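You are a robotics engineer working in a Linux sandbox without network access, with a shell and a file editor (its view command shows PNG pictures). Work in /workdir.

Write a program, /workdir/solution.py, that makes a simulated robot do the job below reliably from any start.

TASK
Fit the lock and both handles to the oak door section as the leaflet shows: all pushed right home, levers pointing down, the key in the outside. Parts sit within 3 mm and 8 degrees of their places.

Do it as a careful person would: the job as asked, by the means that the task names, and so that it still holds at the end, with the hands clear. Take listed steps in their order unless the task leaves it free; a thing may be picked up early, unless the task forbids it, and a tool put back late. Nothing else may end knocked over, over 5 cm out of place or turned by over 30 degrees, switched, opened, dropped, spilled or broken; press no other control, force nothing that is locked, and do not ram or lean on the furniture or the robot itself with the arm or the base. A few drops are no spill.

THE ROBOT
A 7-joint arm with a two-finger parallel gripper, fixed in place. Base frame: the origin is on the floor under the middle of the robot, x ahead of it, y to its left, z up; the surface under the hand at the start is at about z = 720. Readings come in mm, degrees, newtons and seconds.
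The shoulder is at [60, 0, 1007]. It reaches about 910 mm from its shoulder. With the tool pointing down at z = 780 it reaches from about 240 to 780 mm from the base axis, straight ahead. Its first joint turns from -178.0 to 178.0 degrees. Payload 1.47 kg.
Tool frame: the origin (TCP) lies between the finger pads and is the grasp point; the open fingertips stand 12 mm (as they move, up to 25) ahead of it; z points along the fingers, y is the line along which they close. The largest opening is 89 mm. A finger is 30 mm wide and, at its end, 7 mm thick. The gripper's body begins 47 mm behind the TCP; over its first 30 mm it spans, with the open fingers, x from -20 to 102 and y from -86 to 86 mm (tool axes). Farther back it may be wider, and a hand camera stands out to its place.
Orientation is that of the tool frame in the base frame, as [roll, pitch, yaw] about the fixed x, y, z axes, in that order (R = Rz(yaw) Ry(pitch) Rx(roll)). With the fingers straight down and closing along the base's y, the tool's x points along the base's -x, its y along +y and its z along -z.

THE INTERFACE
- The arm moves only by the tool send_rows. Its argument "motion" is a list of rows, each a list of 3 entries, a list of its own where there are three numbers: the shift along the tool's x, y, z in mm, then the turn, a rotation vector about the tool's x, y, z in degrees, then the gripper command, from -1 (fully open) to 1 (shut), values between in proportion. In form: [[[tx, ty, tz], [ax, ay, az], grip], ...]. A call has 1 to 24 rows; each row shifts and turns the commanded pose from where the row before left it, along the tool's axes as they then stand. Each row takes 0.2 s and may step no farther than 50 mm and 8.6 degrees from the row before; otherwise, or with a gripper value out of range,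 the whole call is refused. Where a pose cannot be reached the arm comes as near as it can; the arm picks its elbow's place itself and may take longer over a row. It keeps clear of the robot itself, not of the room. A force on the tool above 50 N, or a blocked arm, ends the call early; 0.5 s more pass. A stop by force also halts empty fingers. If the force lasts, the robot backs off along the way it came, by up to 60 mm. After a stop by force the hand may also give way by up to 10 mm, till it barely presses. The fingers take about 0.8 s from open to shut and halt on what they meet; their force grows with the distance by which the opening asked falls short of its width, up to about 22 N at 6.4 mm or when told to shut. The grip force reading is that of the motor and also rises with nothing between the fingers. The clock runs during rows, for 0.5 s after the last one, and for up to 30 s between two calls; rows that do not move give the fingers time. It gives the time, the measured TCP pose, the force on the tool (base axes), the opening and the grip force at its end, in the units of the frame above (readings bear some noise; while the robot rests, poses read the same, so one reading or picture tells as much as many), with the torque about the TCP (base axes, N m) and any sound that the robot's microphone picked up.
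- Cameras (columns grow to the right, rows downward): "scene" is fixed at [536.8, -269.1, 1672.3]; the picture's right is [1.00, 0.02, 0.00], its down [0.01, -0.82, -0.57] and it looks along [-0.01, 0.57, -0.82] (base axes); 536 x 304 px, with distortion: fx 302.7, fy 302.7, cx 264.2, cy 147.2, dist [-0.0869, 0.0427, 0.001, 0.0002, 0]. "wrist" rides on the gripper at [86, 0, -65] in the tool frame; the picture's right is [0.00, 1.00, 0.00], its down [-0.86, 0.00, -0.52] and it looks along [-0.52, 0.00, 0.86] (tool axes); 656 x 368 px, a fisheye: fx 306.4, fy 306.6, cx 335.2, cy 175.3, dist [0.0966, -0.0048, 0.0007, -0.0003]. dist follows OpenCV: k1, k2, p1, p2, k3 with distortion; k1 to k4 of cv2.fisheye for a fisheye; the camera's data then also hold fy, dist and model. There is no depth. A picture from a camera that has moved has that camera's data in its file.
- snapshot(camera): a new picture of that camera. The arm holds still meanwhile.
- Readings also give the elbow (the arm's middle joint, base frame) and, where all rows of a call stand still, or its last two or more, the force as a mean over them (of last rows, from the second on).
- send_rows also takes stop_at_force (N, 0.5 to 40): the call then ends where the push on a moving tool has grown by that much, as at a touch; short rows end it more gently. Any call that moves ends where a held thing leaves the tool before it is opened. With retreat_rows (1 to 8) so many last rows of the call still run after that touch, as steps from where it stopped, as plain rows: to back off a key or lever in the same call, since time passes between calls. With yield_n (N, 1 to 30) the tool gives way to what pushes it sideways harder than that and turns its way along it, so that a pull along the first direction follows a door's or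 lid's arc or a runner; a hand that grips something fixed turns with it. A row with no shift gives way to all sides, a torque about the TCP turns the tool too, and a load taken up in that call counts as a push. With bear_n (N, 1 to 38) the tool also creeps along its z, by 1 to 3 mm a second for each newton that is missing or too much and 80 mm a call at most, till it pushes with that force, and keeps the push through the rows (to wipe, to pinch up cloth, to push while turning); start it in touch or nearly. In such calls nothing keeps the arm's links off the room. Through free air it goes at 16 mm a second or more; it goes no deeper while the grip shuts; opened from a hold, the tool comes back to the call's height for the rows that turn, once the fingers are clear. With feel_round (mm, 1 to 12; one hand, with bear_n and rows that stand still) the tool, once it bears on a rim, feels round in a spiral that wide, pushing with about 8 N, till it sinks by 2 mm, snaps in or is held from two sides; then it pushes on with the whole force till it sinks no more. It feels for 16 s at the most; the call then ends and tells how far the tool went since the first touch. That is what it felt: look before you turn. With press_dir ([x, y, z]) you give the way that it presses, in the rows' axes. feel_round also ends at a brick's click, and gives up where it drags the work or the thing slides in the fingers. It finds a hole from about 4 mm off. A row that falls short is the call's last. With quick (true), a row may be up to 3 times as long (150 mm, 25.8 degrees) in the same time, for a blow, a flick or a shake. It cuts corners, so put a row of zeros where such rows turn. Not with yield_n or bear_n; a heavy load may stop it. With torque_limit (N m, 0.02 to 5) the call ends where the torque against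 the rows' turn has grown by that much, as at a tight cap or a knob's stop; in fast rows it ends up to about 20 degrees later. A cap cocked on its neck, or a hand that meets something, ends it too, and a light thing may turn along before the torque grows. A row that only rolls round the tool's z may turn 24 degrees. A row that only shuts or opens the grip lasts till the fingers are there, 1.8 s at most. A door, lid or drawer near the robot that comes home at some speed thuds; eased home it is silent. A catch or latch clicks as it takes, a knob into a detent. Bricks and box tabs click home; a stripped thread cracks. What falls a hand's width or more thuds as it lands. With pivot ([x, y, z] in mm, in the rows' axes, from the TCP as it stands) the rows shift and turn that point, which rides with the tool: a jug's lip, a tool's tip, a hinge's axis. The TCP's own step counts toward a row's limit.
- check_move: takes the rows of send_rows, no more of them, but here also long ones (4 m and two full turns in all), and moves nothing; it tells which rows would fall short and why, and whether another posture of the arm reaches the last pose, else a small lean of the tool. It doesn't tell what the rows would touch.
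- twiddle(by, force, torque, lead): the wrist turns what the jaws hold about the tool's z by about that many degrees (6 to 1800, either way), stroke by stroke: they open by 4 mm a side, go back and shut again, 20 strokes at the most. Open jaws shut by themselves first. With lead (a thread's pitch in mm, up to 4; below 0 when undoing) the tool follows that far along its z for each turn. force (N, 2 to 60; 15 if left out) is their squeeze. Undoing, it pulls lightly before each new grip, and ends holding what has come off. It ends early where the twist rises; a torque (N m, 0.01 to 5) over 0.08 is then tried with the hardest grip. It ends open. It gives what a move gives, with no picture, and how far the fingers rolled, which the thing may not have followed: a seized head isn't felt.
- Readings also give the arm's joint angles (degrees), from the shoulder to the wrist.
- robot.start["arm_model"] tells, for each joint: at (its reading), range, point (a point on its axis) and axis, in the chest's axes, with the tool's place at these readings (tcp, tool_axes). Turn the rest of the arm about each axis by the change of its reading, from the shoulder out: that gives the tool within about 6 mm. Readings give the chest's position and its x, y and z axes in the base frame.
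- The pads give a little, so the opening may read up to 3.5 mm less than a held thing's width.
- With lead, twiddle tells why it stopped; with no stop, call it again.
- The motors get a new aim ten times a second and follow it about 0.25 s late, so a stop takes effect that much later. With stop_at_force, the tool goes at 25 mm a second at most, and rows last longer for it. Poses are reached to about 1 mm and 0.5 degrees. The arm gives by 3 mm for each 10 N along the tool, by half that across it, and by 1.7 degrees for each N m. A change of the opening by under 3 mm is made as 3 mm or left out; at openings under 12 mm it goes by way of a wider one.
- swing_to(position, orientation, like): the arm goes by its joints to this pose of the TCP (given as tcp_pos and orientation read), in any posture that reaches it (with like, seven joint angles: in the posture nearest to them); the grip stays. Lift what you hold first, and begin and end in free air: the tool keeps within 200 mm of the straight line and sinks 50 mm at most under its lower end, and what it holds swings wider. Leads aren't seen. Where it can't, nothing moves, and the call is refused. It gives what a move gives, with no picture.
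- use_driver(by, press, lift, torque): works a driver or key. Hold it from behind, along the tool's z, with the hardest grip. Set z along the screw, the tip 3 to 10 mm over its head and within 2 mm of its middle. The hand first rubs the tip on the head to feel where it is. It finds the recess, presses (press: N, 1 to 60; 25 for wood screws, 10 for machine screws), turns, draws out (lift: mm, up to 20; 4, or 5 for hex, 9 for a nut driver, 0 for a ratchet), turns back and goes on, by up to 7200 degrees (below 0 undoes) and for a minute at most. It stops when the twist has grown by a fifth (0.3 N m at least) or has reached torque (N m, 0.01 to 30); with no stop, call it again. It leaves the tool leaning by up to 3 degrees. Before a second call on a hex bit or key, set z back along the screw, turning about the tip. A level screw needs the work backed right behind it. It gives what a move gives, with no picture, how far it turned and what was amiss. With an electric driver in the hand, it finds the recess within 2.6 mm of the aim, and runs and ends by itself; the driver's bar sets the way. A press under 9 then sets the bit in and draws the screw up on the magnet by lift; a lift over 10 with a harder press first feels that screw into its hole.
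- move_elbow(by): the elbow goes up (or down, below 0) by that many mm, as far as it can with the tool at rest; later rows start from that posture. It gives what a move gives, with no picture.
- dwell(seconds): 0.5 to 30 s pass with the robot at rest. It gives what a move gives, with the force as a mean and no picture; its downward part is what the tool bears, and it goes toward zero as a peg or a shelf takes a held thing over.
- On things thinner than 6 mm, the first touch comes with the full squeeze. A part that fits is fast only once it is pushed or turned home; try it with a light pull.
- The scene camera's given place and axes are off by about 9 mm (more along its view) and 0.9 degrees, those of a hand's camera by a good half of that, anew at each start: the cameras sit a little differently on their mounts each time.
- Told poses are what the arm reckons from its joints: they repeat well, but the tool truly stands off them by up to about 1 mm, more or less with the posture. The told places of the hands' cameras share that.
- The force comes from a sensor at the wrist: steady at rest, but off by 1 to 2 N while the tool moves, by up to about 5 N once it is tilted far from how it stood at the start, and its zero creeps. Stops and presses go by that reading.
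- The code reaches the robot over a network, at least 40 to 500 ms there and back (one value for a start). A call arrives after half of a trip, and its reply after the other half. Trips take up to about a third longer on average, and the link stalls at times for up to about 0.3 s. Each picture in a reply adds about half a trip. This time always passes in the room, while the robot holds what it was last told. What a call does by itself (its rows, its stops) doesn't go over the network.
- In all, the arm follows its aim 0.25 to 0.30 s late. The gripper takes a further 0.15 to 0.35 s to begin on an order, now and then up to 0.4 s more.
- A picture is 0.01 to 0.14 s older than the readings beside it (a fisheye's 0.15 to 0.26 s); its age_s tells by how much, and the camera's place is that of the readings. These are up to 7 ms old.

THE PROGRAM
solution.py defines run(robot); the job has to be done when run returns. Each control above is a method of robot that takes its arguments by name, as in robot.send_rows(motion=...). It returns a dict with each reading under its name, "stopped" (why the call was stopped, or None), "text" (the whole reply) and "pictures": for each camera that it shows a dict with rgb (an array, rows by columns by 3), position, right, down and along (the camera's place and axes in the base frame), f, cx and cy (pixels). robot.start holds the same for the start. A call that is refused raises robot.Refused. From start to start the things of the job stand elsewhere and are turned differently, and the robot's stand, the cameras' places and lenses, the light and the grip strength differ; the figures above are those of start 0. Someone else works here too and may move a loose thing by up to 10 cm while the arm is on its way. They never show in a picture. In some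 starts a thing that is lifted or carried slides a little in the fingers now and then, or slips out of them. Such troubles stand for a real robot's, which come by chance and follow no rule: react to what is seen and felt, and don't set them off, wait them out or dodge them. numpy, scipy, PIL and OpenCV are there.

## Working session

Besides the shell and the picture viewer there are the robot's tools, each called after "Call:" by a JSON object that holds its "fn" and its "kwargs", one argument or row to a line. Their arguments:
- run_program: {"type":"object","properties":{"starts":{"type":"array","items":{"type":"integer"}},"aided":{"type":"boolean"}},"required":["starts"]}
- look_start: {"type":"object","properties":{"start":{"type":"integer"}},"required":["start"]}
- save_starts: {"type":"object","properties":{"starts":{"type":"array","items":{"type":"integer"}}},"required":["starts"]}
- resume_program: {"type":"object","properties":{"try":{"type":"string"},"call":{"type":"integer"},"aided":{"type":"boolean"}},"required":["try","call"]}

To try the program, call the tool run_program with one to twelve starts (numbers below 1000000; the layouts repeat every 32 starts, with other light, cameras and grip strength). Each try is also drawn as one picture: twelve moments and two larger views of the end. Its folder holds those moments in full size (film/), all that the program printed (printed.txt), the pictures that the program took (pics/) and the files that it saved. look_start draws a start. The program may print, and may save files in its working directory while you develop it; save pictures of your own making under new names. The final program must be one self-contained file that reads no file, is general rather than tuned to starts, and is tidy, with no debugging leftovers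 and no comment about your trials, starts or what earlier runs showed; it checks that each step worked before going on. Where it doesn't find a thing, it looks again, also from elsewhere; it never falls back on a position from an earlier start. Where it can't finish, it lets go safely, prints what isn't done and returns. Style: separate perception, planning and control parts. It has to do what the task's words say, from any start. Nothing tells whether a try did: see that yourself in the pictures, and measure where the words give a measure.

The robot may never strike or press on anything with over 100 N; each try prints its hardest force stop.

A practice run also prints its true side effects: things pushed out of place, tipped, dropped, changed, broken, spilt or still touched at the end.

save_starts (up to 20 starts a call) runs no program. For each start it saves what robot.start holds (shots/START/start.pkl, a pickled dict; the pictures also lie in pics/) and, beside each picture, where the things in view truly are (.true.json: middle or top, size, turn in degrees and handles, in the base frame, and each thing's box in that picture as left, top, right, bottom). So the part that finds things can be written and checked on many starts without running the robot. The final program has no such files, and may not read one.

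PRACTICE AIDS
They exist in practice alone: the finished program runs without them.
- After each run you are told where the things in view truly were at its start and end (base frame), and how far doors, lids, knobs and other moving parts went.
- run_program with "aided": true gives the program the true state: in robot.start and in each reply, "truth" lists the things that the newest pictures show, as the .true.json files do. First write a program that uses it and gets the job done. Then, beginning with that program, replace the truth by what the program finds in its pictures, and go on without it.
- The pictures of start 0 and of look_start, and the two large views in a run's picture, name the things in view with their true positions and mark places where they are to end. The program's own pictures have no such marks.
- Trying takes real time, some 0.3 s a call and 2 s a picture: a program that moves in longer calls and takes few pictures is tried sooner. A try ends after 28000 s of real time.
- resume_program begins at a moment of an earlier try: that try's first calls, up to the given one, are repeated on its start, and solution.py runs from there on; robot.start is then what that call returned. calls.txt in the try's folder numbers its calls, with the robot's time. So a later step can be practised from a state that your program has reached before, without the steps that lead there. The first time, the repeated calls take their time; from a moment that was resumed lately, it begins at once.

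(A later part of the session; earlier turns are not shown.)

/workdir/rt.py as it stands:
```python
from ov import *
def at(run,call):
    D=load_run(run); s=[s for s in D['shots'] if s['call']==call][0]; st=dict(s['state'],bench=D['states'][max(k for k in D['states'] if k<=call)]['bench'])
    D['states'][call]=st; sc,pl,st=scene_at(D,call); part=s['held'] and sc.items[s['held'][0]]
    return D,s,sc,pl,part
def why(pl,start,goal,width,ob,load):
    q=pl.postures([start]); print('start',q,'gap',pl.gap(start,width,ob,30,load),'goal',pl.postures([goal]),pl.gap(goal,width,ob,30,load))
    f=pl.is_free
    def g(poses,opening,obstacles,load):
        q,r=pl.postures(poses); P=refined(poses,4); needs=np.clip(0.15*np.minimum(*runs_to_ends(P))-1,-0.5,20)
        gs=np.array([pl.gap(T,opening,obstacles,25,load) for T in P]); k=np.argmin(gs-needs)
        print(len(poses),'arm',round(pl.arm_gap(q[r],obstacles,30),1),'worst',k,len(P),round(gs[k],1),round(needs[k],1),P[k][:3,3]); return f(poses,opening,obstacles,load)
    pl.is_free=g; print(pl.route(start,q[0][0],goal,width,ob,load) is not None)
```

```bash
cd /workdir; cat src/shape.py src/cam.py src/fit.py
```

```text
# =============================================================================
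# Shapes: convex solids, with the edges that a camera sees on them
# =============================================================================

ALONG_X = pose(np.c_[Y, Z, X])      # a sketch in (y, z), drawn out along x
ALONG_Y = pose(np.c_[X, Z, Y])      # a sketch in (x, z), drawn out along y
ALONG_Z = np.eye(4)                 # a sketch in (x, y), drawn out along z
GREY, YELLOW, RED = range(3)        # kinds of colour; oak and brass count as yellow
VIEW_DIRECTIONS = np.array([np.sqrt(1 - z * z) * level(137.5 * k) + z * Z
                            for k, z in enumerate(np.linspace(-0.995, 0.995, 200))])


def rectangle(a0, a1, b0, b1):
    return np.array([[a0, b0], [a1, b0], [a1, b1], [a0, b1]], float)


def arc(centre, radius, start=0.0, end=360.0, count=241):
    angles = np.radians(np.linspace(start, end, count))
    return np.array(centre) + radius * np.c_[np.cos(angles), np.sin(angles)]


def lift(sketch, height, plane):
    return apply(plane, np.c_[sketch, np.full(len(sketch), float(height))])


def dotted(corners, spacing):
    """Evenly spaced points on a line through these corners, and its tangents there."""
    steps = np.diff(corners, axis=0)
    run = np.r_[0, np.cumsum(np.linalg.norm(steps, axis=1))]
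    count = max(1, round(run[-1] / spacing))
    at = (np.arange(count) + 0.5) / count * run[-1]
    piece = np.searchsorted(run, at) - 1
    tangents = unit(steps[piece])
    return corners[piece] + tangents * (at - run[piece])[:, None], tangents


class Solid:
    """A convex outline drawn out from low to high."""

    def __init__(self, sketch, low, high, plane):
        sides = unit(np.roll(sketch, -1, 0) - sketch) @ np.array([[0.0, -1], [1, 0]])
        sides *= np.sign(np.sum(sides * (sketch - sketch.mean(0)), 1))[:, None]
        bottom, top = lift(sketch, low, plane), lift(sketch, high, plane)
        self.normals = np.r_[np.c_[sides, np.zeros(len(sides))], [-Z, Z]] @ plane[:3, :3].T
        self.offsets = -np.sum(self.normals * np.r_[bottom, bottom[:1], top[:1]], 1)
        self.corners = np.r_[bottom, top]
        self.centre = self.corners.mean(0)
        self.radius = np.linalg.norm(self.corners - self.centre, axis=1).max()
        self.edges = [np.array(ends) for k in range(len(sketch))
                      for ends in ((bottom[k - 1], bottom[k]), (top[k - 1], top[k]), (bottom[k], top[k]))]

    @cached_property
    def outline(self):
        spacing = np.clip(self.radius / 8, 4, 10)
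        return np.concatenate([self.corners] + [dotted(ends, spacing)[0] for ends in self.edges])

    def distance(self, points):
        """How far the points are from it at least; below zero inside."""
        return (self.normals @ points.T + self.offsets[:, None]).max(0)

    def hides(self, eye, rays, slack=0.25):
        """Which of the rays from the eye pass through it before they end."""
        rate = self.normals @ rays.T
        with np.errstate(divide="ignore", invalid="ignore"):
            at = -(self.normals @ eye + self.offsets + slack)[:, None] / rate
        return np.where(rate < 0, at, 0).max(0) < np.where(rate >= 0, at, 1).min(0)


class Shape:
    """Solids, and sample points on the edges that show in pictures."""

    def __init__(self, spacing=5.0):
        self.spacing, self.solids, self.rods, self.templates = spacing, [], [], {}
        self.points, self.tangents, self.probes = np.zeros((3, 0, 3))
        self.colours = np.zeros(0, int)

    def tint(self, colour, start, end, count=8):
        """A row of points that show this colour from any side."""
        self.probes, self.colours = np.r_[self.probes, np.linspace(start, end, count)], np.r_[self.colours, [colour] * count]
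        return self

    def line(self, corners, spacing=None):
        points, tangents = dotted(np.array(corners, float), spacing or self.spacing)
        self.points, self.tangents = np.r_[self.points, points], np.r_[self.tangents, tangents]
        return self

    def mark(self, sketch, height, plane=ALONG_Z, spacing=None):
        """A closed outline on a face."""
        return self.line(lift(np.r_[sketch, sketch[:1]], height, plane), spacing)

    def prism(self, sketch, low, high, plane=ALONG_Z, edges=True):
        self.solids.append(Solid(np.array(sketch, float), *sorted((low, high)), plane))
        for ends in self.solids[-1].edges if edges else ():
            self.line(ends)
        return self

    def box(self, x0, x1, y0, y1, z0, z1, edges=True):
        return self.prism(rectangle(x0, x1, y0, y1), z0, z1, edges=edges)

    def rod(self, centre, radius, low, high, plane, rims=(True, True)):
        """A round rod; where its sides show depends on the view."""
        self.prism(arc(centre, radius, count=17)[:-1], low, high, plane, edges=False)
        for height in itertools.compress((low, high), rims):
            self.mark(arc(centre, radius), height, plane)
        self.rods.append((plane @ shift(*centre, 0), radius, low, high))
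        return self

    @cached_property
    def outline(self):
        return np.concatenate([solid.outline for solid in self.solids])

    @cached_property
    def centre(self):
        return (self.outline.min(0) + self.outline.max(0)) / 2

    @cached_property
    def radius(self):
        return np.linalg.norm(self.outline - self.centre, axis=1).max()

    @cached_property
    def spheres(self):
        return np.array([[*solid.centre, solid.radius] for solid in self.solids])

    def edges(self, eye):
        """Edge points and their tangents for an eye at this place."""
        points, tangents = [self.points], [self.tangents]
        for plane, radius, low, high in self.rods:
            local = apply(inv(plane), eye)
            spread = np.degrees(np.arccos(min(1.0, radius / max(np.hypot(*local[:2]), 1e-6))))
            for side in (-spread, spread):
                ends = apply(plane, radius * level(heading(local) + side) + np.outer((low, high), Z))
                on_side, along = dotted(ends, self.spacing)
                points.append(on_side)
                tangents.append(along)
        return np.concatenate(points), np.concatenate(tangents)

    def template(self, view, count=64):
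        """A fixed number of the edge points that show from one of the VIEW_DIRECTIONS, with their tangents."""
        if view not in self.templates:
            eye = self.centre + 400 * VIEW_DIRECTIONS[view]
            points, tangents = self.edges(eye)
            shown = np.flatnonzero(~self.hides(eye, points) & (np.abs(tangents @ VIEW_DIRECTIONS[view]) < 0.9))
            self.templates[view] = np.stack([points, tangents])[:, shown[np.linspace(0, len(shown) - 1, count).astype(int)]]
        return self.templates[view]

    def hides(self, eye, points):
        """Which of the points lie behind a solid, seen from the eye."""
        hidden, rays = np.zeros(len(points), bool), points - eye
        towards = self.spheres[:, :3] - eye
        near = (unit(rays) @ towards.T) ** 2 > (towards ** 2).sum(1) - self.spheres[:, 3] ** 2
        for k in np.flatnonzero(near.any(0)):
            hidden[near[:, k]] |= self.solids[k].hides(eye, rays[near[:, k]])
        return hidden

    def distance(self, points, limit):
        """How near the points come to the solids, if nearer than limit."""
        points = points[np.linalg.norm(points - self.centre, axis=1) < self.radius + limit]
        near = cdist(points, self.spheres[:, :3]) < self.spheres[:, 3] + max(limit, 0)
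        return min([limit] + [self.solids[k].distance(points[near[:, k]]).min() for k in np.flatnonzero(near.any(0))])


class Thing:
    """A shape at a pose."""

    def __init__(self, shape, T):
        self.shape, self.T = shape, T

    @property
    def centre(self):
        return apply(self.T, self.shape.centre)

    def hides(self, eye, points):
        local = inv(self.T)
        return self.shape.hides(apply(local, eye), apply(local, points))

    def distance(self, points, limit):
        return self.shape.distance(apply(inv(self.T), points), limit)

    def clearance(self, other, limit):
        """The gap to another thing, if less than limit; below zero where they overlap."""
        if np.linalg.norm(self.centre - other.centre) > self.shape.radius + other.shape.radius + limit:
            return limit
        limit = self.distance(apply(other.T, other.shape.outline), limit)
        return other.distance(apply(self.T, self.shape.outline), limit)
# =============================================================================
# Perception: pictures, and fitting shapes to the edges in them
# =============================================================================

EDGE_WAYS = 8                       # edges are sorted into so many directions
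BORDER = 100                        # blank pixels round the maps of edges


class Mount:
    """Where the hand camera sits in the tool frame; fits correct it."""

    def __init__(self, T):
        self.T = T


class Picture:
    """A picture of the hand camera, with the tool's pose and opening at that moment."""

    def __init__(self, data, tool, opening, mount):
        self.rgb, self.tool, self.mount = data["rgb"], tool, mount
        self.blinds = [Thing(fingers_shape(round(opening)), tool)]
        self.focal, self.centre = np.array([data["f"], data["fy"]]), np.array([data["cx"], data["cy"]])
        self.distortion = [float(k) for k in data["dist"]]
        self.size = np.array(self.rgb.shape[1::-1])
        opponent = np.array([[0.33, 0.34, 0.33], [0.8, -0.8, 0], [0.45, 0.45, -0.9]], np.float32)
        tones = self.rgb.astype(np.float32) @ opponent.T
        self.tones = cv2.GaussianBlur(tones * np.float32(140 / np.percentile(tones[..., 0], 75)), (0, 0), 0.6)
        self.explain([])

    def move_to(self, tool):
        self.tool, self.blinds = tool, [Thing(blind.shape, tool @ inv(self.tool) @ blind.T) for blind in self.blinds]

    def in_tool_frame(self, things):
        """The same picture with the tool at the origin; the things hide in it what they hid."""
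        twin = copy.copy(self)
        twin.blinds = [*self.blinds, *things]
        twin.move_to(np.eye(4))
        return twin

    @property
    def camera(self):
        return self.tool @ self.mount.T

    @property
    def eye(self):
        return self.camera[:3, 3]

    def pixels(self, local):
        """Pixels of points that are given in the camera's frame."""
        off_axis = np.hypot(local[..., 0], local[..., 1]) + 1e-9
        angle = np.arctan2(off_axis, local[..., 2])
        (k1, k2, k3, k4), square = self.distortion, angle * angle
        radius = angle * (1 + square * (k1 + square * (k2 + square * (k3 + square * k4))))
        return local[..., :2] * (radius / off_axis)[..., None] * self.focal + self.centre

    def project(self, points):
        return self.pixels(apply(inv(self.camera), points))

    def sample(self, pixels):
        pixels = np.ascontiguousarray(pixels, np.float32)
        return cv2.remap(self.tones, pixels, None, cv2.INTER_LINEAR, borderMode=cv2.BORDER_REPLICATE)

    def visible(self, points, things):
        """Which points are in the picture, with neither the fingers nor one of the things before them."""
        pixels = self.project(points)
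        seen = np.all((pixels >= 3) & (pixels <= self.size - 4), -1)
        things, eye = [*self.blinds, *things], self.eye
        towards = np.array([thing.centre for thing in things]) - eye
        near = (unit(points[seen] - eye) @ towards.T) ** 2 > (towards ** 2).sum(1) - [thing.shape.radius ** 2 for thing in things]
        for thing in itertools.compress(things, near.any(0)):
            seen[seen] = ~thing.hides(eye, points[seen])
        return seen

    def explain(self, things):
        """From now on, searches pass over the edges that these things account for."""
        self.free, self.maps = np.ones(self.rgb.shape[:2], np.uint8), {}
        for thing in [*self.blinds, *things]:
            for solid in thing.shape.solids:
                outline = apply(inv(self.camera) @ thing.T, solid.outline)
                backdrop = thing.shape.radius > 150 and np.ptp(solid.corners[:, 2]) < 30     # parts may stand before it
                if not backdrop and outline[:, 2].min() > 5:
                    cv2.fillConvexPoly(self.free, cv2.convexHull(self.pixels(outline).astype(np.int32)), 0)
            points = apply(thing.T, thing.shape.points)
            for u, v in self.project(points[self.visible(points, [thing])]).astype(int):
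                cv2.circle(self.free, (u, v), 2, 0, -1)
        self.free = cv2.erode(self.free, np.ones((5, 5)))

    def evidence(self, scale):
        """Maps, shrunk by scale: of unexplained edges in each direction, and of how ill each colour suits."""
        if scale not in self.maps:
            tones, free = (cv2.resize(image, None, fx=1 / scale, fy=1 / scale, interpolation=cv2.INTER_AREA)
                           for image in (self.tones, self.free.astype(np.float32)))
            gx, gy = (cv2.Scharr(tones, -1, *way, scale=1 / 16) for way in ((1, 0), (0, 1)))
            doubled = ((gy - 1j * gx) ** 2).sum(2) / (np.abs(tones[..., 0]) / 120 + 0.15)
            strength = free ** 2 * np.abs(doubled) / (np.abs(doubled) + 14.0 ** 2)
            layers = [strength * np.cos(np.angle(doubled) - 2 * np.pi * k / EDGE_WAYS).clip(0) ** 2 for k in range(EDGE_WAYS)]
            layers = np.array([cv2.GaussianBlur(cv2.dilate(layer, np.ones((3, 3))), (0, 0), 0.8) for layer in layers])
            layers = np.r_[layers - 0.8 * layers.mean(0), -2 * free * np.moveaxis(colour_misfit(tones), -1, 0)]
            self.maps[scale] = np.pad((60 * layers).astype(np.int8), ((0, 0), (BORDER, BORDER), (BORDER, BORDER)))
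        return self.maps[scale]


def colour_misfit(tones):
    """From 0 to 1, how ill these tones suit GREY, YELLOW and RED."""
    red, yellow = (tones[..., k] / (tones[..., 0] + 15) for k in (1, 2))
    return np.stack([(yellow - 0.25) / 0.2, (0.3 - yellow) / 0.15, (0.45 - red) / 0.2], -1).clip(0, 1)


class Edges:
    """A thing's visible edge points in one picture, each with the steps in tone across it."""

    def __init__(self, picture, thing, things, reach):
        self.picture, self.thing = picture, thing
        points, tangents = thing.shape.edges(apply(inv(thing.T), picture.eye))
        seen = picture.visible(apply(thing.T, points), things)
        pixels = picture.project(apply(thing.T, points))
        along = picture.project(apply(thing.T, points + tangents)) - pixels
        seen &= np.linalg.norm(along, axis=1) > 0.15
        self.rounded = np.flatnonzero(seen) >= len(thing.shape.points)
        self.points, self.origin, along = points[seen], pixels[seen], unit(along[seen])
        self.normals = along @ np.array([[0.0, 1], [-1, 0]])
        self.offsets, self.strengths = np.zeros((2, len(self.points), 4))
        if len(self.points):
            self.find_steps(along, reach)

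    def smeared(self, lines, along, shifts):
        """The mean tones on these lines of pixels as they are shifted along the edge."""
        pixels = lines + np.reshape(shifts, (-1, 1, 1, 1)) * along[:, None]
        return self.picture.sample(pixels.reshape(-1, *lines.shape[1:])).reshape(*pixels.shape[:3], 3).mean(0)

    def find_steps(self, along, reach):
        across = np.arange(-reach - 1.5, reach + 1.6, 0.5)
        lines = self.origin[:, None] + across[:, None] * self.normals[:, None]
        profile = self.smeared(lines, along, (-1.3, 0, 1.3))
        light = np.abs(profile[..., :1]) / 120 + 0.15
        change = profile[:, 2:] - profile[:, :-2]
        if self.rounded.any():              # polished rods have highlights within, so their sides are told by hue
            wide = self.smeared(lines[self.rounded], along[self.rounded], np.arange(-4.5, 5, 1.5))
            hue = wide / (wide[..., :1] + 15)
            change[self.rounded, :, 1:] = 600 * light[self.rounded, 1:-1] * (hue[:, 2:, 1:] - hue[:, :-2, 1:])
            change[self.rounded, :, 0] *= 0.2
        step = np.linalg.norm(change / np.sqrt(light[:, 1:-1]), axis=2)
        before, at, after = step[:, :-2], step[:, 1:-1], step[:, 2:]
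        peaks = np.where((at > before) & (at >= after) & (at > 3.0), at, 0)
        place = across[2:-2] + 0.25 * (before - after) / np.minimum(before - 2 * at + after, -1e-6)
        best = np.argsort(-peaks, 1)[:, :4]
        self.offsets = np.take_along_axis(place, best, 1).clip(-reach - 1, reach + 1)
        self.strengths = np.take_along_axis(peaks, best, 1)

    def misses(self, spread):
        """Each point's way in pixels to its likeliest step, and the trust in that step."""
        moved = np.sum((self.picture.project(apply(self.thing.T, self.points)) - self.origin) * self.normals, 1)
        ways = self.offsets - moved[:, None]
        trust = self.strengths ** 2 / (self.strengths ** 2 + 8.0 ** 2) * np.exp(-0.5 * (ways / spread) ** 2)
        best = np.argmax(trust * self.strengths ** 0.5, 1)[:, None]
        return np.take_along_axis(ways, best, 1)[:, 0], np.take_along_axis(trust, best, 1)[:, 0]

    def slopes(self, about):
        """How the points move across their edges with a twist of the thing in the frame about, and of the camera."""
        points = apply(inv(about) @ self.thing.T, self.points)
        to_camera = inv(self.picture.camera) @ about
        local = apply(to_camera, points)
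        rate = np.sum((self.picture.pixels(local[:, None] + 0.01 * np.eye(3)) - self.picture.pixels(local)[:, None])
                      * self.normals[:, None], 2) / 0.01
        own = rate @ to_camera[:3, :3]
        return np.c_[own, np.radians(np.cross(points, own)), -rate, -np.radians(np.cross(local, rate))]
def fit(things, pictures, others, give, reaches, about=None, mount_give=(1e-4,) * 6):
    """Move the things, as one body, until their edges lie on those in the pictures.

    give tells how far they may be from where they are now: six spreads along and about the axes of the
    frame about, or else the base's axes. With mount_give, the camera's place on the hand is corrected too.
    """
    about, mount = shift(things[0].centre) if about is None else about, pictures[0].mount
    stiffness, drift = 1 / np.r_[give, mount_give] ** 2.0, np.zeros(12)
    for reach in reaches:
        found = [Edges(picture, thing, [*things, *others], reach) for picture in pictures for thing in things]
        for spread in np.geomspace(0.7 * reach, max(0.25 * reach, 0.6), 4):
            H, g = np.diag(stiffness), -stiffness * drift
            for edges in (edges for edges in found if len(edges.points)):
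                ways, trust = edges.misses(spread)
                J = edges.slopes(about)
                weighted = J.T * trust / max(0.7, 0.5 * spread) ** 2
                H, g = H + weighted @ J, g + weighted @ ways
            step = np.linalg.solve(H, g)
            for thing in things:
                thing.T = about @ twist(step[:6]) @ inv(about) @ thing.T
            about, mount.T, drift = about @ twist(step[:6]), mount.T @ twist(step[6:]), drift + step


def edge_support(thing, pictures, others=()):
    """From 0 to 1, how well the edges in the pictures bear the thing out."""
    things = [thing, *(other for other in others if other is not thing)]
    trust = np.concatenate([Edges(picture, thing, things, 2).misses(1.0)[1] for picture in pictures])
    return trust.sum() / (len(trust) + 20)


def support(thing, pictures, others=()):
    """From 0 to 1, how well the pictures bear the thing out, by its edges and its colour."""
    others, probes, misfit = [other for other in others if other is not thing], apply(thing.T, thing.shape.probes), [[0]]
    for picture in pictures:
        tones = picture.sample(picture.project(probes)[None])[0]
        misfit.append(colour_misfit(tones)[range(len(probes)), thing.shape.colours][picture.visible(probes, others)])
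    return edge_support(thing, pictures, others) * (1 - 0.6 * np.concatenate(misfit).mean())


def best_pictures(points, pictures, others, count):
    """For each point, the pictures that show it best: near, and not at their rim."""
    costs = []
    for picture in pictures:
        off_centre = np.abs(picture.project(points) / picture.size - 0.5).max(1)
        cost = np.linalg.norm(points - picture.eye, axis=1) * (1 + 8 * (off_centre - 0.4).clip(0))
        costs.append(np.where(picture.visible(points + 12 * Z, others), cost, np.inf))
    return [[pictures[k] for k in np.argsort(cost)[:count] if cost[k] < 800] for cost in np.reshape(costs, (-1, len(points))).T]


def match(shape, poses, spot, moves, picture):
    """How well the shape matches the picture, for each move away from spot and each of the poses there."""
    centres = spot + poses[:, :3, :3] @ shape.centre + poses[:, :3, 3]
    middle = centres.mean(0)
    views = np.argmax(np.einsum("nji,nj->ni", poses[:, :3, :3], picture.eye - centres) @ VIEW_DIRECTIONS.T, 1)
    points, tangents = np.stack([shape.template(view) for view in views], 1) @ poses[:, :3, :3].transpose(0, 2, 1)
    probes = shape.probes @ poses[:, :3, :3].transpose(0, 2, 1)
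    points = np.concatenate([points, probes], 1) + spot + poses[:, None, :3, 3]
    pixels = picture.project(points)
    along = picture.project(points[:, :tangents.shape[1]] + tangents) - pixels[:, :tangents.shape[1]]
    layer = np.round(np.arctan2(along[..., 1], along[..., 0]) / np.pi * EDGE_WAYS).astype(int) % EDGE_WAYS
    layer = np.c_[layer, np.tile(EDGE_WAYS + shape.colours, (len(poses), 1))]
    scale = int(np.clip(round(search_step(shape) * picture.focal[0] / np.linalg.norm(middle - picture.eye) / 2.4), 1, 5))
    maps = picture.evidence(scale)
    cell = np.clip(np.round((pixels + 0.5) / scale - 0.5).astype(int) + BORDER, 0, np.array(maps.shape[:0:-1]) - 1)
    index = np.ravel_multi_index((layer, cell[..., 1], cell[..., 0]), maps.shape)
    steps = np.round((picture.project(middle + moves) - picture.project(middle)) / scale).astype(int) @ (1, maps.shape[2])
    return np.array([maps.take(index + step, mode="clip").sum(1) for step in steps]) / (60 * tangents.shape[1])


def search_step(shape):
    return np.clip(shape.radius / 12, 3.75, 15)


def search(shape, poses, spots, pictures, others, count=24):
    """The likeliest poses of the shape, each one of the given poses moved to within CELL / 2 of a spot."""
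    steps = round(CELL / search_step(shape))
    moves = np.array([(a, b, 0) for a, b in itertools.product(((np.arange(steps) + 0.5) / steps - 0.5) * CELL, repeat=2)])
    height = np.mean(poses[:, 2, :3] @ shape.centre + poses[:, 2, 3])
    found = []
    for spot, views in zip(spots, best_pictures(spots + height * Z, pictures, others, 4)):
        if views:
            scores = sum(match(shape, poses, spot, moves, picture) for picture in views) / (len(views) + 0.5)
            for k in np.argsort(-scores.max(0))[:8]:
                found.append((scores[:, k].max(), shift(spot + moves[scores[:, k].argmax()]) @ poses[k]))
    chosen = []
    for _, T in sorted(found, key=lambda entry: -entry[0])[:60 * count]:
        steps = (inv(T) @ np.array(chosen).reshape(-1, 4, 4))[:, :3]
        gaps = np.linalg.norm(steps @ np.r_[shape.centre, 1] - shape.centre, axis=1)
        crowded = np.sum(gaps < shape.radius) >= 5
        alike = np.any((gaps < 2 * search_step(shape)) & (np.trace(steps, axis1=1, axis2=2) > 2.88))
        if not crowded and not alike and all(other.distance(apply(T, shape.outline), 0) > -9 for other in others):
            chosen.append(T)
        if len(chosen) == count:
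            break
    return chosen


CELL = 60.0


def resting(shape, attitudes, step, span=360):
    """Poses of the shape at rest on z = 0 with its centre over the origin, turned round in steps."""
    poses = []
    for attitude in attitudes:
        centre = apply(attitude, shape.centre)
        grounded = shift(-centre[0], -centre[1], -apply(attitude, shape.outline)[:, 2].min()) @ attitude
        poses += [turn(Z, angle) @ grounded for angle in np.arange(0, span, step)]
    return np.array(poses)


def spots_round(centre, radius):
    steps = np.arange(-(radius // CELL), radius // CELL + 1) * CELL
    return np.array([centre + (a, b, 0) for a, b in itertools.product(steps, steps) if np.hypot(a, b) <= radius])
```

```bash
cd /workdir; cat sm lg tt.py fin.py t46.py; ./lg 037_start6 430 900 | cut -c1-170 | head -120
```

```text
#!/bin/bash
# summary of runs: sm PREFIX
for d in runs/$1_start*; do echo "## $d $(tail -1 $d/log.txt)"; grep "SETBACK\|SLID\|Traceback\|Error\|stop:\|LOST \['\|NONE" $d/log.txt | sed 's/; the commanded.*F \[/ [/; s/ held [0-9.]* w[0-9.]* \[[^]]*\]//' | cut -c1-${W:-110} | head -${N:-14}; done
#!/bin/bash
# lg RUN [from [to]] [pattern to drop]
grep -v "${4:-confirm\|reg \|held\|anchor}" runs/$1/log.txt | awk -F'[][]' -v a=${2:-0} -v b=${3:-99999} '$2>=a && $2<=b' | cut -c1-${W:-200}
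# truth of named things in the door frame through a run
from ov import *
run=sys.argv[1]; D=load_run(run); names=sys.argv[2].split(','); last={}
door=[s for s in D['shots'] if s['state']['items']][-1]['state']['items'][0][1]
for s in D['shots']:
    out=[]
    for t in s['truth']:
        if any(n in t['name'] for n in names):
            c=apply(inv(door),t['centre'])
            if np.abs(c).max()<140:
                key=(t['name'],c[1]>0 and 'spindle' not in t['name'] and 'cyl' not in t['name']); v=(tuple(c.round(1)),t['yaw'],t['tilt'],tuple(t['foot_top_z']))
                if last.get(key)!=v: last[key]=v; out.append(f"{t['name'][-7:]} {c.round(1)} y{t['yaw']:.0f} t{t['tilt']} {t['foot_top_z']}")
    if out: print(s['call'],' | '.join(out))
# last true pose of each part against its home, in the door frame
from ov import *
for d in sorted(glob.glob(f'runs/{sys.argv[1]}_start*')):
    D=pickle.load(open(d+'/dev.pkl','rb')); S=[s for s in D['shots'] if s['state']['items']]
    if not S: continue
    door=S[-1]['state']['items'][0][1]; last={}
    for s in S:
        for t in s['truth']:
            for kind in PARTS:
                if NAMES[kind.name]==t['name']:
                    for k,h in enumerate(kind.homes):
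                        e=apply(inv(door),t['centre'])-apply(h,kind.shape.centre)
                        if np.linalg.norm(e)<25: last[kind.name[:4]+str(k)]=(e,t['tilt'],s['call'])
    print(d[5:],' '.join(f"{n}:{np.linalg.norm(e):.1f}"+(f"[{e[0]:.1f},{e[1]:.1f},{e[2]:.1f}|t{t}]" if np.linalg.norm(e)>2 or 3<t<177 else '') for n,(e,t,c) in last.items()))
from rt import *
D,s,sc,pl,part=at('037_start3',279); held=s['held'][1]
site=[x for x in pl.homes(PLATE) if x.home==1 and (x.T@inv(held))[2,2]<-0.9 and x.way@(x.T[:3,3]-sc.door.T[:3,3])<0][0]
why(pl,s['T'],raised(site.T,-35*site.way)@inv(held),s['width'],pl.obstacles(part),(part.shape,held))
D,s,sc,pl,part=at('037_start5',657); held=s['held'][1]
m=pl.parking(part,Grip(Contact((0,-46.6,-40),Y,Z,60,18.2,False),inv(held),0,False))
why(pl,s['T'],raised(m.site.T,-(m.site.depth+24)*m.site.way)@inv(held),s['width'],pl.obstacles(part),(part.shape,held))
[434]  inspect 2 lock0 0.61 -0.1(0.4) keyhol0 0.52 0.1(-0.3) cylind0 0.63 0.8(0.3) spindl0 0.50 -0.7(-0.4) rose0 0.66 0.3(-0.2) PROUD [] LOST [] 1s
[434] == rose at [-182.  239.   25.] clock 943 cpu 85 wall 839
[442]  review 3 lock b 0.67 d0.6/0 lever 0.51 d2.8/2 rose 0.50 d1.7/10 1s
[442]  plan HOME1 c2.1 take 15/124 0.0 leave 18/89 1.2 sh2 2s
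[455]  picked F [-0.5  1.  -0.7]
[455]  carry HOME1 c1.6 take - leave 18/89 1.4 sh2
[460]   touch 0.6 0.00 
[470]   touch 0.6 4.60 
[474]   aim [-0.2  0.   1.9] [0.2 7.7 0.1]
[476]   aim [-0.4  0.3  1.9] [0.3 7.7 0.1]
[479]   lead 2.0 -> 12.6 F [ 0.9  1.8 -0.2] off [-0.4  0.3  1.9]
[482]   touch 1.5 0.10 
[486]  push rose 10
[498]  inspect 2 keyhol1 0.61 -1.0(-0.2) lock0 0.65 0.1(0.4) cylind0 0.60 0.7(0.3) spindl0 0.47 -0.3(-1.1) rose1 0.53 -0.2(0.6) PROUD [] LOST [] 1s
[498] == lever at [-134.  222.   72.] clock 1067 cpu 90 wall 948
[507]  review 3 lever 0.53 d0.6/0 1s
[507]  plan HOME0 c0.0 take 0/38 0.0 leave 0/-81 0.0 sh0 1s
[521]  picked F [-0.3  1.  -1.2]
[521]  carry HOME0 c0.0 take - leave 0/-82 0.0 sh0
[531]   touch 0.6 1.90 
[535]   aim [-0.8  0.1  1.3] [0.1 0.  0.1]
[537]   aim [-0.1  0.2  1.5] [ 0.2 -0.1  0.1]
[540]   lead -1.5 -> 3.3 F [ 0.7 -0.1 -0.9] off [-0.1  0.2  1.5]
[546]   touch 1.5 1.70 
[550]  push lever 10
[567]  inspect 4 lever0 0.54 -0.9(1.2) keyhol1 0.62 -1.0(-0.2) lock0 0.62 0.2(0.4) keyhol0 0.59 0.5(-0.3) cylind0 0.66 0.8(0.3) spindl0 0.49 6.0(5.2) rose0 0.59 0.7(-0.2)
[567]  push spindle 10
[584]  inspect 4 lever0 0.53 -3.6(-1.6) keyhol1 0.61 -1.0(-0.2) lock0 0.63 -0.1(0.4) keyhol0 0.57 0.3(-0.3) cylind0 0.65 0.7(0.3) spindl0 0.49 3.1(2.4) rose0 0.61 0.5(-0.
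[584]  push spindle 10
[601]  inspect 4 lever0 0.54 -4.3(-2.3) keyhol1 0.62 -0.9(-0.2) lock0 0.63 -0.2(0.4) keyhol0 0.56 0.2(-0.3) cylind0 0.66 0.7(0.3) spindl0 0.50 2.8(2.4) rose0 0.60 0.5(-0.
[601]  push spindle 20
[618]  inspect 4 lever0 0.50 -4.4(-2.3) keyhol1 0.61 -0.9(-0.2) lock0 0.64 -0.2(0.4) keyhol0 0.56 0.3(-0.3) cylind0 0.64 0.7(0.3) spindl0 0.50 2.6(2.4) rose0 0.62 0.4(-0.
[618]  push spindle 35
[635]  inspect 4 lever0 0.52 -4.7(-3.0) keyhol1 0.61 -0.9(-0.2) lock0 0.64 -0.2(0.4) keyhol0 0.51 0.1(-0.3) cylind0 0.64 0.7(0.3) spindl0 0.50 2.4(1.7) rose0 0.62 0.5(-0.
[635] == lever at [-120. -101.   10.] clock 1400 cpu 108 wall 1273
[644]  review 3 cylind 0.69 d0.2/0 lever 0.51 d0.9/1 1s
[644]  plan st[-98. 275. 123.] c7.3 take 38/-124 1.2 leave 52/115 0.0 sh0 1s
[651]  review 2 lock b 0.67 d0.8/0 0s
[666]  picked F [ 0.6  0.9 -1.1]
[666]  carry st[-98. 275. 123.] c1.4 take - leave 52/114 0.0 sh0
[671]   aim [ 0.2 -0.4 -0.5] [-0.   0.   0.1]
[673]   aim [-0.3 -0.9 -0.1] [0.1 0.1 0.1]
[677]   lead -1.5 -> 0.8 F [1.1 0.8 0.2] off [-0.3 -0.9 -0.1]
[681] == lever at [-116.  252.   71.] clock 1536 cpu 111 wall 1388
[690]  review 3 lock b 0.65 d0.9/0 lever 0.54 d1.0/0 1s
[690]  plan HOME1 c0.0 take 0/-158 0.0 leave 2/84 0.0 sh0 1s
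[706]  picked F [ 0.   1.3 -1.1]
[706]  carry HOME1 c0.0 take - leave 2/84 0.0 sh0
[721]   touch 0.6 3.90 
[725]   aim [-1.1 -0.2  0.1] [ 0.1  0.  -0. ]
[727]   aim [-0.8 -0.2  0.2] [0.1 0.1 0.1]
[730]   lead -1.5 -> 0.5 F [ 0.9  3.6 -0.3] off [-0.8 -0.2  0.2]
[737]   touch 1.5 3.20 
[741]  push lever 10
[760]  inspect 4 lever0 0.49 -4.6(-3.6) keyhol1 0.62 -0.8(-0.2) lock0 0.64 -0.2(0.4) keyhol0 0.57 0.3(-0.3) cylind0 0.66 0.6(0.3) lever1 0.55 -0.7(0.8) rose0 0.61 0.7(-0.
[760]  push lever 10
[776]  inspect 4 lever0 0.53 -0.3(0.6) keyhol1 0.61 -0.7(-0.2) lock0 0.64 -0.2(0.4) keyhol0 0.53 0.1(-0.3) cylind0 0.64 0.6(0.3) lever1 0.56 -3.0(-0.6) rose0 0.60 0.7(-0.
[776]  push lever 10
[793]  inspect 4 lever0 0.52 -0.6(0.6) keyhol1 0.62 -0.7(-0.2) lock0 0.64 -0.2(0.4) keyhol0 0.52 0.2(-0.3) cylind0 0.65 0.6(0.3) lever1 0.60 -2.7(-0.6) rose0 0.62 0.5(-0.
[793]  push lever 10
[810]  inspect 4 lever0 0.51 -0.8(0.6) keyhol1 0.62 -0.7(-0.2) lock0 0.64 -0.2(0.4) keyhol0 0.52 0.1(-0.3) cylind0 0.63 0.5(0.3) lever1 0.57 -2.2(-0.6) rose0 0.59 0.4(-0.
[810]  push lever 20
[827]  inspect 4 lever0 0.53 -1.0(0.6) keyhol1 0.62 -0.7(-0.2) lock0 0.64 -0.2(0.4) keyhol0 0.52 0.1(-0.3) cylind0 0.63 0.5(0.3) lever1 0.52 -2.2(-0.6) rose0 0.58 0.5(-0.
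[827] == key at [ -79. -323.   27.] clock 1895 cpu 129 wall 1763
[836]  review 3 cylind 0.64 d0.5/0 key 0.70 d0.5/0 0s
[836]  plan HOME0 c0.3 take 0/-51 0.3 leave 0/-83 0.0 sh0 1s
[850]  picked F [-0.1  1.2 -0.3]
[850]  carry HOME0 c0.0 take - leave 0/-83 0.0 sh0
[862]   touch 0.6 3.70 
[866]   aim [-0.5  0.2 -0.5] [ 0.2 -0.1  0. ]
[868]   aim [-0.2  0.5 -0.5] [ 0.2 -0.   0. ]
[871]   lead 0.0 -> -0.2 F [ 0.7  0.7 -0.3] off [-0.2  0.5 -0.5]
[875]   touch 1.5 0.70 
[879]  push key 10
[896]  inspect 4 lever0 0.51 -1.3(0.6) keyhol1 0.63 -0.9(-0.2) lock0 0.64 -0.2(0.4) keyhol0 0.45 -0.6(-0.3) cylind0 0.61 0.7(0.3) key0 0.65 0.1(0.1) lever1 0.54 -2.2(-0.6
```

```bash
cd /workdir; for r in 037_start6 037_start2 037_start4 037_start1; do echo "## $r"; python3 tt.py $r spindle,"steel lever" | cut -c1-220; done; python3 fin.py 037
```

```text
## 037_start6
194 spindle [  0.5 -71.8  19.9] y135 t0 [926.0, 935.0]
208 spindle [  35.8 -101.6  -49.1] y135 t0 [857.0, 865.0]
210 spindle [ 35.8 -83.2 -50.1] y135 t0 [856.0, 864.0]
224 spindle [ 35.9 -40.7 -51.1] y136 t2 [853.0, 864.0]
232 spindle [ 35.2  -0.4 -50.1] y135 t0 [856.0, 864.0]
426 spindle [ 35.2  -0.4 -50.1] y136 t0 [856.0, 864.0]
490 spindle [ 35.9  -1.1 -50.1] y136 t0 [856.0, 864.0]
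525 l lever [ -0.2 -45.7 -34.1] y-45 t1 [813.0, 938.0]
535 l lever [  35.8 -104.4 -105.1] y-45 t2 [742.0, 868.0]
537 l lever [  35.8  -84.6 -104.1] y-45 t2 [743.0, 869.0]
554 spindle [ 35.2   5.2 -50.1] y136 t2 [854.0, 866.0] | l lever [  35.9  -57.7 -106.1] y-45 t4 [740.0, 868.0]
560 spindle [ 35.2   5.2 -50.1] y135 t2 [854.0, 866.0] | l lever [  35.9  -57.7 -106.1] y-44 t4 [740.0, 868.0]
577 spindle [ 35.2   2.4 -50.1] y136 t2 [854.0, 867.0] | l lever [  35.9  -60.6 -106.1] y-44 t5 [739.0, 868.0]
594 spindle [ 35.2   2.4 -50.1] y136 t3 [854.0, 867.0] | l lever [  36.6  -61.3 -106.1] y-44 t5 [739.0, 868.0]
628 spindle [ 35.9   1.7 -50.1] y136 t3 [854.0, 867.0] | l lever [  35.9  -62.  -106.1] y-44 t5 [739.0, 868.0]
666 l lever [-120.4 -100.8 -136.1] y-8 t90 [765.0, 784.0]
671 l lever [  35.9  -62.  -106.1] y-44 t5 [739.0, 868.0]
710 l lever [ -0.1  46.3 -26.1] y135 t2 [821.0, 947.0]
725 l lever [ 36.  109.2 -99.1] y135 t2 [748.0, 874.0]
727 l lever [  34.5   89.4 -100.1] y135 t2 [747.0, 873.0]
745 spindle [ 35.9   1.7 -50.1] y135 t0 [856.0, 864.0] | l lever [  35.9  -64.8 -104.1] y-45 t2 [743.0, 869.0] | l lever [  35.2   60.4 -103.1] y135 t1 [744.0, 869.0]
753 l lever [  35.9  -64.8 -104.1] y-44 t2 [743.0, 869.0]
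769 spindle [ 35.2   3.8 -50.1] y135 t0 [856.0, 864.0] | l lever [  35.9  -60.6 -104.1] y-45 t2 [743.0, 869.0] | l lever [  35.2   61.8 -104.1] y135 t1 [744.0, 869.0]
786 l lever [  35.2   61.8 -103.1] y135 t1 [744.0, 869.0]
803 spindle [ 35.2   3.8 -50.1] y136 t0 [856.0, 864.0]
820 l lever [  35.9  -60.6 -104.1] y-44 t2 [743.0, 869.0]
## 037_start2
234 spindle [-0.2 71.9 20.7] y135 t0 [926.0, 935.0]
247 spindle [ 35.9 100.9 -50.3] y135 t0 [856.0, 864.0]
249 spindle [ 35.9  82.5 -50.3] y135 t0 [856.0, 864.0]
264 spindle [ 35.9  40.1 -51.3] y135 t2 [853.0, 864.0]
272 spindle [ 36.    0.5 -50.3] y135 t0 [856.0, 864.0]
675 l lever [ -16.3  -64.6 -127.2] y-8 t99 [764.0, 802.0]
811 l lever [ -94.3  106.4 -135.3] y154 t90 [765.0, 784.0]
852 l lever [  0.7 -44.8 -28.2] y-45 t1 [820.0, 945.0]
860 l lever [  36.8 -107.7 -107.2] y-45 t0 [740.0, 865.0]
862 l lever [  36.1  -85.8 -105.2] y-45 t1 [743.0, 868.0]
865 l lever [ -0.1 -41.2 -29.2] y-45 t2 [818.0, 944.0]
875 l lever [  35.4 -104.9 -105.2] y-45 t1 [742.0, 868.0]
877 l lever [  36.1  -85.8 -103.2] y-45 t2 [744.0, 870.0]
893 spindle [ 35.3   4.  -50.3] y135 t2 [854.0, 866.0] | l lever [  36.   -57.5 -106.2] y-45 t4 [740.0, 868.0]
916 spindle [ 36.    3.3 -50.3] y135 t3 [854.0, 867.0]
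933 l lever [  36.   -58.9 -106.2] y-45 t4 [740.0, 868.0]
950 spindle [ 36.    1.9 -50.3] y135 t3 [854.0, 867.0]
967 spindle [ 36.    1.9 -50.3] y136 t3 [854.0, 867.0]
1078 l lever [  0.6  47.2 -26.3] y135 t2 [821.0, 947.0]
1091 l lever [ 35.9 109.4 -99.3] y135 t2 [748.0, 874.0]
1093 l lever [ 35.9  91.  -99.3] y135 t2 [747.0, 874.0]
1109 spindle [ 36.    1.9 -50.3] y136 t0 [856.0, 864.0] | l lever [  36.   -61.7 -104.2] y-45 t2 [743.0, 869.0] | l lever [  35.2   60.6 -103.3] y135 t1 [744.0, 869.0]
1134 l lever [  36.7  -61.  -104.2] y-45 t2 [743.0, 869.0] | l lever [  35.9   61.3 -103.3] y135 t1 [744.0, 869.0]
1237 l lever [  36.7  -61.  -104.2] y-44 t2 [743.0, 869.0] | l lever [  35.2   62.  -103.3] y135 t1 [744.0, 869.0]
## 037_start4
225 spindle [ 0.5 72.2 19.8] y-45 t1 [925.0, 934.0]
240 spindle [ 36.5 102.6 -49.2] y-45 t1 [856.0, 865.0]
242 spindle [ 35.8  83.5 -50.2] y-45 t1 [855.0, 864.0]
256 spindle [ 36.6  40.3 -51.2] y-45 t2 [853.0, 864.0]
263 spindle [ 36.6  -0.7 -50.1] y-45 t0 [856.0, 864.0]
662 l lever [ -0.1 -44.5 -28.1] y-45 t1 [820.0, 945.0]
674 l lever [  36.  -108.9 -103. ] y-45 t0 [744.0, 869.0]
676 l lever [  36.   -87.7 -104.1] y-45 t1 [744.0, 869.0]
679 l lever [ -0.9 -43.8 -28.1] y-45 t1 [819.0, 944.0]
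691 l lever [  36.  -107.5 -103. ] y-45 t1 [744.0, 869.0]
693 l lever [  36.7  -88.4 -103.1] y-45 t1 [744.0, 869.0]
708 spindle [ 36.6  -0.7 -50.1] y-45 t2 [854.0, 866.0] | l lever [  37.3  -58.  -106.1] y-45 t4 [740.0, 868.0]
793 l lever [-121.2  121.4 -136.3] y178 t90 [765.0, 784.0]
834 l lever [ -0.2  47.4 -31.2] y135 t3 [816.0, 943.0]
846 l lever [  35.8  106.  -101.2] y135 t0 [747.0, 872.0]
848 l lever [  35.8   86.3 -100.2] y135 t0 [747.0, 872.0]
865 spindle [ 36.6  -2.1 -50.1] y-45 t0 [856.0, 864.0] | l lever [  36.5   60.1 -103.2] y135 t1 [744.0, 869.0] | l lever [  36.6  -63.  -104.1] y-45 t1 [744.0, 869.0]
889 spindle [ 37.3  -1.4 -50.1] y-45 t0 [856.0, 864.0] | l lever [  37.3   60.8 -104.2] y135 t1 [744.0, 869.0] | l lever [  36.6  -61.5 -104.1] y-46 t1 [744.0, 869.0]
## 037_start1
191 spindle [ -0.5 -70.2  20.1] y135 t0 [926.0, 934.0]
204 spindle [  35.4 -100.6  -49.9] y135 t0 [856.0, 864.0]
206 spindle [ 35.4 -82.2 -49.9] y135 t0 [856.0, 864.0]
220 spindle [ 36.1 -40.5 -50.9] y135 t2 [853.0, 864.0]
228 spindle [ 36.1   0.6 -50. ] y135 t0 [856.0, 864.0]
560 l lever [  0.1 -44.  -27.9] y-45 t0 [819.0, 944.0]
571 l lever [  35.4 -107.7 -103.9] y-45 t0 [743.0, 868.0]
573 l lever [  34.6  -88.6 -103.9] y-45 t0 [744.0, 869.0]
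587 spindle [ 36.1   0.6 -50. ] y135 t2 [854.0, 866.0] | l lever [  36.7  -58.2 -105.9] y-45 t4 [740.0, 868.0]
593 l lever [  36.   -57.5 -105.9] y-45 t4 [740.0, 868.0]
666 l lever [ -0.7  45.8 -26.9] y135 t2 [820.0, 946.0]
680 l lever [  35.2  108.7 -100. ] y135 t2 [747.0, 873.0]
682 l lever [  35.2   90.3 -100. ] y135 t2 [747.0, 873.0]
696 spindle [ 36.1   0.6 -50. ] y135 t0 [856.0, 864.0] | l lever [  36.   -60.3 -103.9] y-45 t1 [744.0, 869.0] | l lever [  35.9   59.9 -103. ] y135 t1 [744.0, 869.0]
769 l lever [  35.2   60.6 -103. ] y135 t1 [744.0, 869.0]
037_start1 lock0:0.9 cyli0:0.3 spin0:0.6 keyh1:1.4 keyh0:0.8 rose1:0.8 rose0:1.0 leve0:1.6 leve1:1.0 key0:1.4
037_start2 lock0:0.7 cyli0:1.0 spin0:1.9 keyh0:1.3 keyh1:1.7 rose1:0.5 rose0:1.0 leve0:1.8 leve1:1.4 key0:1.3
037_start3 lock0:0.6 cyli0:0.5 spin0:0.6
037_start4 lock0:0.7 cyli0:1.4 spin0:1.9 keyh0:1.3 rose1:0.6 rose0:0.7 keyh1:1.7 leve0:1.7 leve1:2.1[1.3,-0.4,-1.6|t1] key0:1.1
037_start5 lock0:1.2 cyli0:1.2 spin0:0.9 keyh1:1.7 keyh0:0.8 rose0:1.3 rose1:1.1
037_start6 lock0:0.6 cyli0:1.0 spin0:3.9[-0.8,3.8,-0.1|t0] keyh1:1.5 keyh0:1.2 rose0:0.3 rose1:0.6 leve0:1.6 leve1:1.1 key0:1.1
```

```bash
cd /workdir; ls runs/037_start6; tail -30 runs/037_start6/printed.txt; ls runs/037_start6/film; cat ov.py | head -40
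```

```text
calls.txt
dev.pkl
film
film.png
log.txt
pics
printed.txt
solution.py
All parts are fitted and home.
00_0s.png
01_51s.png
02_125s.png
03_208s.png
04_335s.png
05_521s.png
06_725s.png
07_989s.png
08_1221s.png
09_1509s.png
10_1766s.png
11_2077s.png
from lab import *
from PIL import Image
kw_off=os.environ.get("OFF",0)
ALLK=(DOOR,)+BOARDS+LEAFLETS+PARTS
def load_run(run):
    return pickle.load(open(f'runs/{run}/dev.pkl','rb'))
def shot(run,D,call,after=True):
    """picture at this call, scene as of the next picture (after) or before"""
    k=[s['call'] for s in D['shots']].index(call); s=D['shots'][k]
    st=D['shots'][k+1]['state'] if after and k+1<len(D['shots']) else s['state']
    sc=Scene()
    for kk,T,su,h in st['items']: i=Item(ALLK[kk],T); i.support=su; i.home=h; sc.items.append(i)
    sc.door=sc.items[0] if sc.items else None
    f=sorted(glob.glob(f'runs/{run}/pics/*_wrist.png'),key=lambda n:int(os.path.basename(n).split('_')[0])); f=f[len(f)-len(D['shots'])+k-int(kw_off):]
    p=Picture(dict(s,rgb=np.array(Image.open(f[0]).convert('RGB'))),s['T'],s['width'],Mount(st['mount']))
    part=None
    if s['held']:
        h=D['shots'][k+1]['held'] if after and k+1<len(D['shots']) and D['shots'][k+1]['held'] else s['held']
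        part=sc.items[h[0]]; part.T=s['T']@h[1]
    return p,sc,part,s
if __name__=='__main__':
    run=sys.argv[1]; D=load_run(run); kw=dict(a.split('=') for a in sys.argv[2:] if '=' in a); ims=[]
    for c in [int(a) for a in sys.argv[2:] if '=' not in a]:
        p,sc,part,s=shot(run,D,c,kw.get('after','1')=='1')
        crop=eval(kw.get('crop','None'))
        ims.append(draw(p,[] if 'plain' in kw else sc.items,float(kw.get('scale',1)),crop,label=c))
    n=int(kw.get('cols',2)); ims+=[0*ims[0]]*(-len(ims)%n)
    cv2.imwrite('ov.png',np.vstack([np.hstack(ims[i:i+n]) for i in range(0,len(ims),n)]))
def scene_at(D,call):
    st=D['states'][call]; sc=Scene(); sc.bench=st['bench']
    for kk,T,su,h in st['items']: i=Item(ALLK[kk],T); i.support=su; i.home=h; sc.items.append(i)
    sc.door=sc.items[0]; sc.put_up_walls()
    return sc,Planner(Kinematics(D['start']),Mount(st['mount']),sc),st
```

```bash
cd /workdir; sed -n 566,580p runs/037_start6/calls.txt | cut -c1-400; ./lg 037_start2 850 975 | cut -c1-250; ./lg 037_start6 550 640 "zzz" | cut -c1-150 | head -30
```

```text
566 1206.9 s send_rows
567 1207.0 s snapshot
568 1213.1 s send_rows
569 1213.4 s snapshot
570 1216.9 s send_rows
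571 1220.8 s send_rows
572 1222.2 s send_rows
573 1223.9 s send_rows
574 1229.6 s send_rows
575 1235.2 s send_rows
576 1236.4 s send_rows
577 1236.6 s snapshot
578 1241.1 s send_rows
579 1241.3 s snapshot
580 1247.0 s send_rows
[856]   touch 0.6 0.10 
[860]   aim [-0.1 -0.1 -0.2] [ 0.1 -0.   0.1]
[862]   aim [0.  0.1 0. ] [ 0.1 -0.   0.1]
[871]   touch 0.6 2.20 
[875]   aim [-0.6  0.1  1. ] [ 0.2 -0.1  0. ]
[877]   aim [-0.1  0.1  1. ] [ 0.2 -0.  -0. ]
[880]   lead -1.5 -> 2.1 F [-1.  -1.7  0. ] off [-0.1  0.1  1. ]
[885]   touch 1.5 1.30 
[889]  push lever 10
[906]  inspect 4 keyhol0 0.59 -0.8(-0.1) keyhol1 0.63 -0.6(-0.3) cylind0 0.70 0.4(1.1) spindl0 0.50 3.8(4.0) lock0 0.68 -0.1(0.6) lever0 0.54 -0.6(1.4) rose1 0.64 -0.0(-0.3) rose0 0.61 0.7(0.7) PROUD 
[906]  push spindle 10
[923]  inspect 4 keyhol0 0.59 -0.8(-0.1) keyhol1 0.62 -0.7(-1.0) cylind0 0.69 0.5(1.1) spindl0 0.48 2.8(3.3) lock0 0.68 -0.2(0.6) lever0 0.57 -1.4(1.4) rose1 0.60 -0.1(-0.3) rose0 0.62 0.9(0.7) PROUD 
[923]  push spindle 10
[940]  inspect 4 keyhol0 0.58 -0.8(-0.1) keyhol1 0.61 -0.7(-1.0) cylind0 0.67 0.6(1.1) spindl0 0.47 2.2(3.3) lock0 0.68 -0.2(0.6) lever0 0.59 -1.7(0.0) rose1 0.60 -0.2(-0.3) rose0 0.62 0.6(0.7) PROUD 
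[940]  push spindle 20
[957]  inspect 4 keyhol0 0.62 -0.8(-0.1) keyhol1 0.63 -0.8(-1.0) cylind0 0.69 0.4(1.1) spindl0 0.49 2.3(1.9) lock0 0.69 -0.2(0.6) lever0 0.57 -2.1(0.0) rose1 0.61 -0.1(-0.3) rose0 0.67 0.6(0.7) PROUD 
[957]  push spindle 35
[974]  inspect 4 keyhol0 0.58 -0.8(-0.1) keyhol1 0.64 -0.8(-1.0) cylind0 0.67 0.6(1.1) spindl0 0.52 2.0(1.9) lock0 0.68 -0.2(0.6) lever0 0.54 -2.3(0.0) rose1 0.60 -0.1(-0.3) rose0 0.67 0.7(0.7) PROUD 
[974] == lever at [ -48. -142.   56.] clock 2381 cpu 157 wall 2141
[550]  push lever 10
[554]   reg [0.1 0.3 0.2]
[567]   reg [ 0.7 -0.   0. ]
[567]   reg [ 0.1  0.3 -0. ]
[567]   reg [0.4 0.3 0.5]
[567]   reg [ 0.5 -1.  -0.1]
[567]  inspect 4 lever0 0.54 -0.9(1.2) keyhol1 0.62 -1.0(-0.2) lock0 0.62 0.2(0.4) keyhol0 0.59 0.5(-0.3) cylind0 0.66 0.8(0.3) spindl0 0.49 6.0(5.2) 
[567]  push spindle 10
[569]   reg [ 0.5 -0.1  0.2]
[584]   reg [0.5 0.1 0. ]
[584]   reg [ 0.5  0.6 -0.2]
[584]   reg [0.3 0.4 0.3]
[584]   reg [ 0.6 -0.7 -0.2]
[584]  inspect 4 lever0 0.53 -3.6(-1.6) keyhol1 0.61 -1.0(-0.2) lock0 0.63 -0.1(0.4) keyhol0 0.57 0.3(-0.3) cylind0 0.65 0.7(0.3) spindl0 0.49 3.1(2.4
[584]  push spindle 10
[586]   reg [ 0.4 -0.  -0. ]
[601]   reg [ 0.5  0.1 -0.1]
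[601]   reg [-0.   0.4  0.1]
[601]   reg [0.4 0.6 0.7]
[601]   reg [ 0.4 -0.7 -0.2]
[601]  inspect 4 lever0 0.54 -4.3(-2.3) keyhol1 0.62 -0.9(-0.2) lock0 0.63 -0.2(0.4) keyhol0 0.56 0.2(-0.3) cylind0 0.66 0.7(0.3) spindl0 0.50 2.8(2.4
[601]  push spindle 20
[603]   reg [ 0.4 -0.1  0.3]
[618]   reg [ 0.7  0.3 -0.3]
[618]   reg [0.1 0.3 0. ]
[618]   reg [0.5 0.7 0.5]
[618]   reg [ 0.4 -0.3 -0.1]
[618]  inspect 4 lever0 0.50 -4.4(-2.3) keyhol1 0.61 -0.9(-0.2) lock0 0.64 -0.2(0.4) keyhol0 0.56 0.3(-0.3) cylind0 0.64 0.7(0.3) spindl0 0.50 2.6(2.4
[618]  push spindle 35
[620]   reg [ 0.5 -0.   0.1]
```

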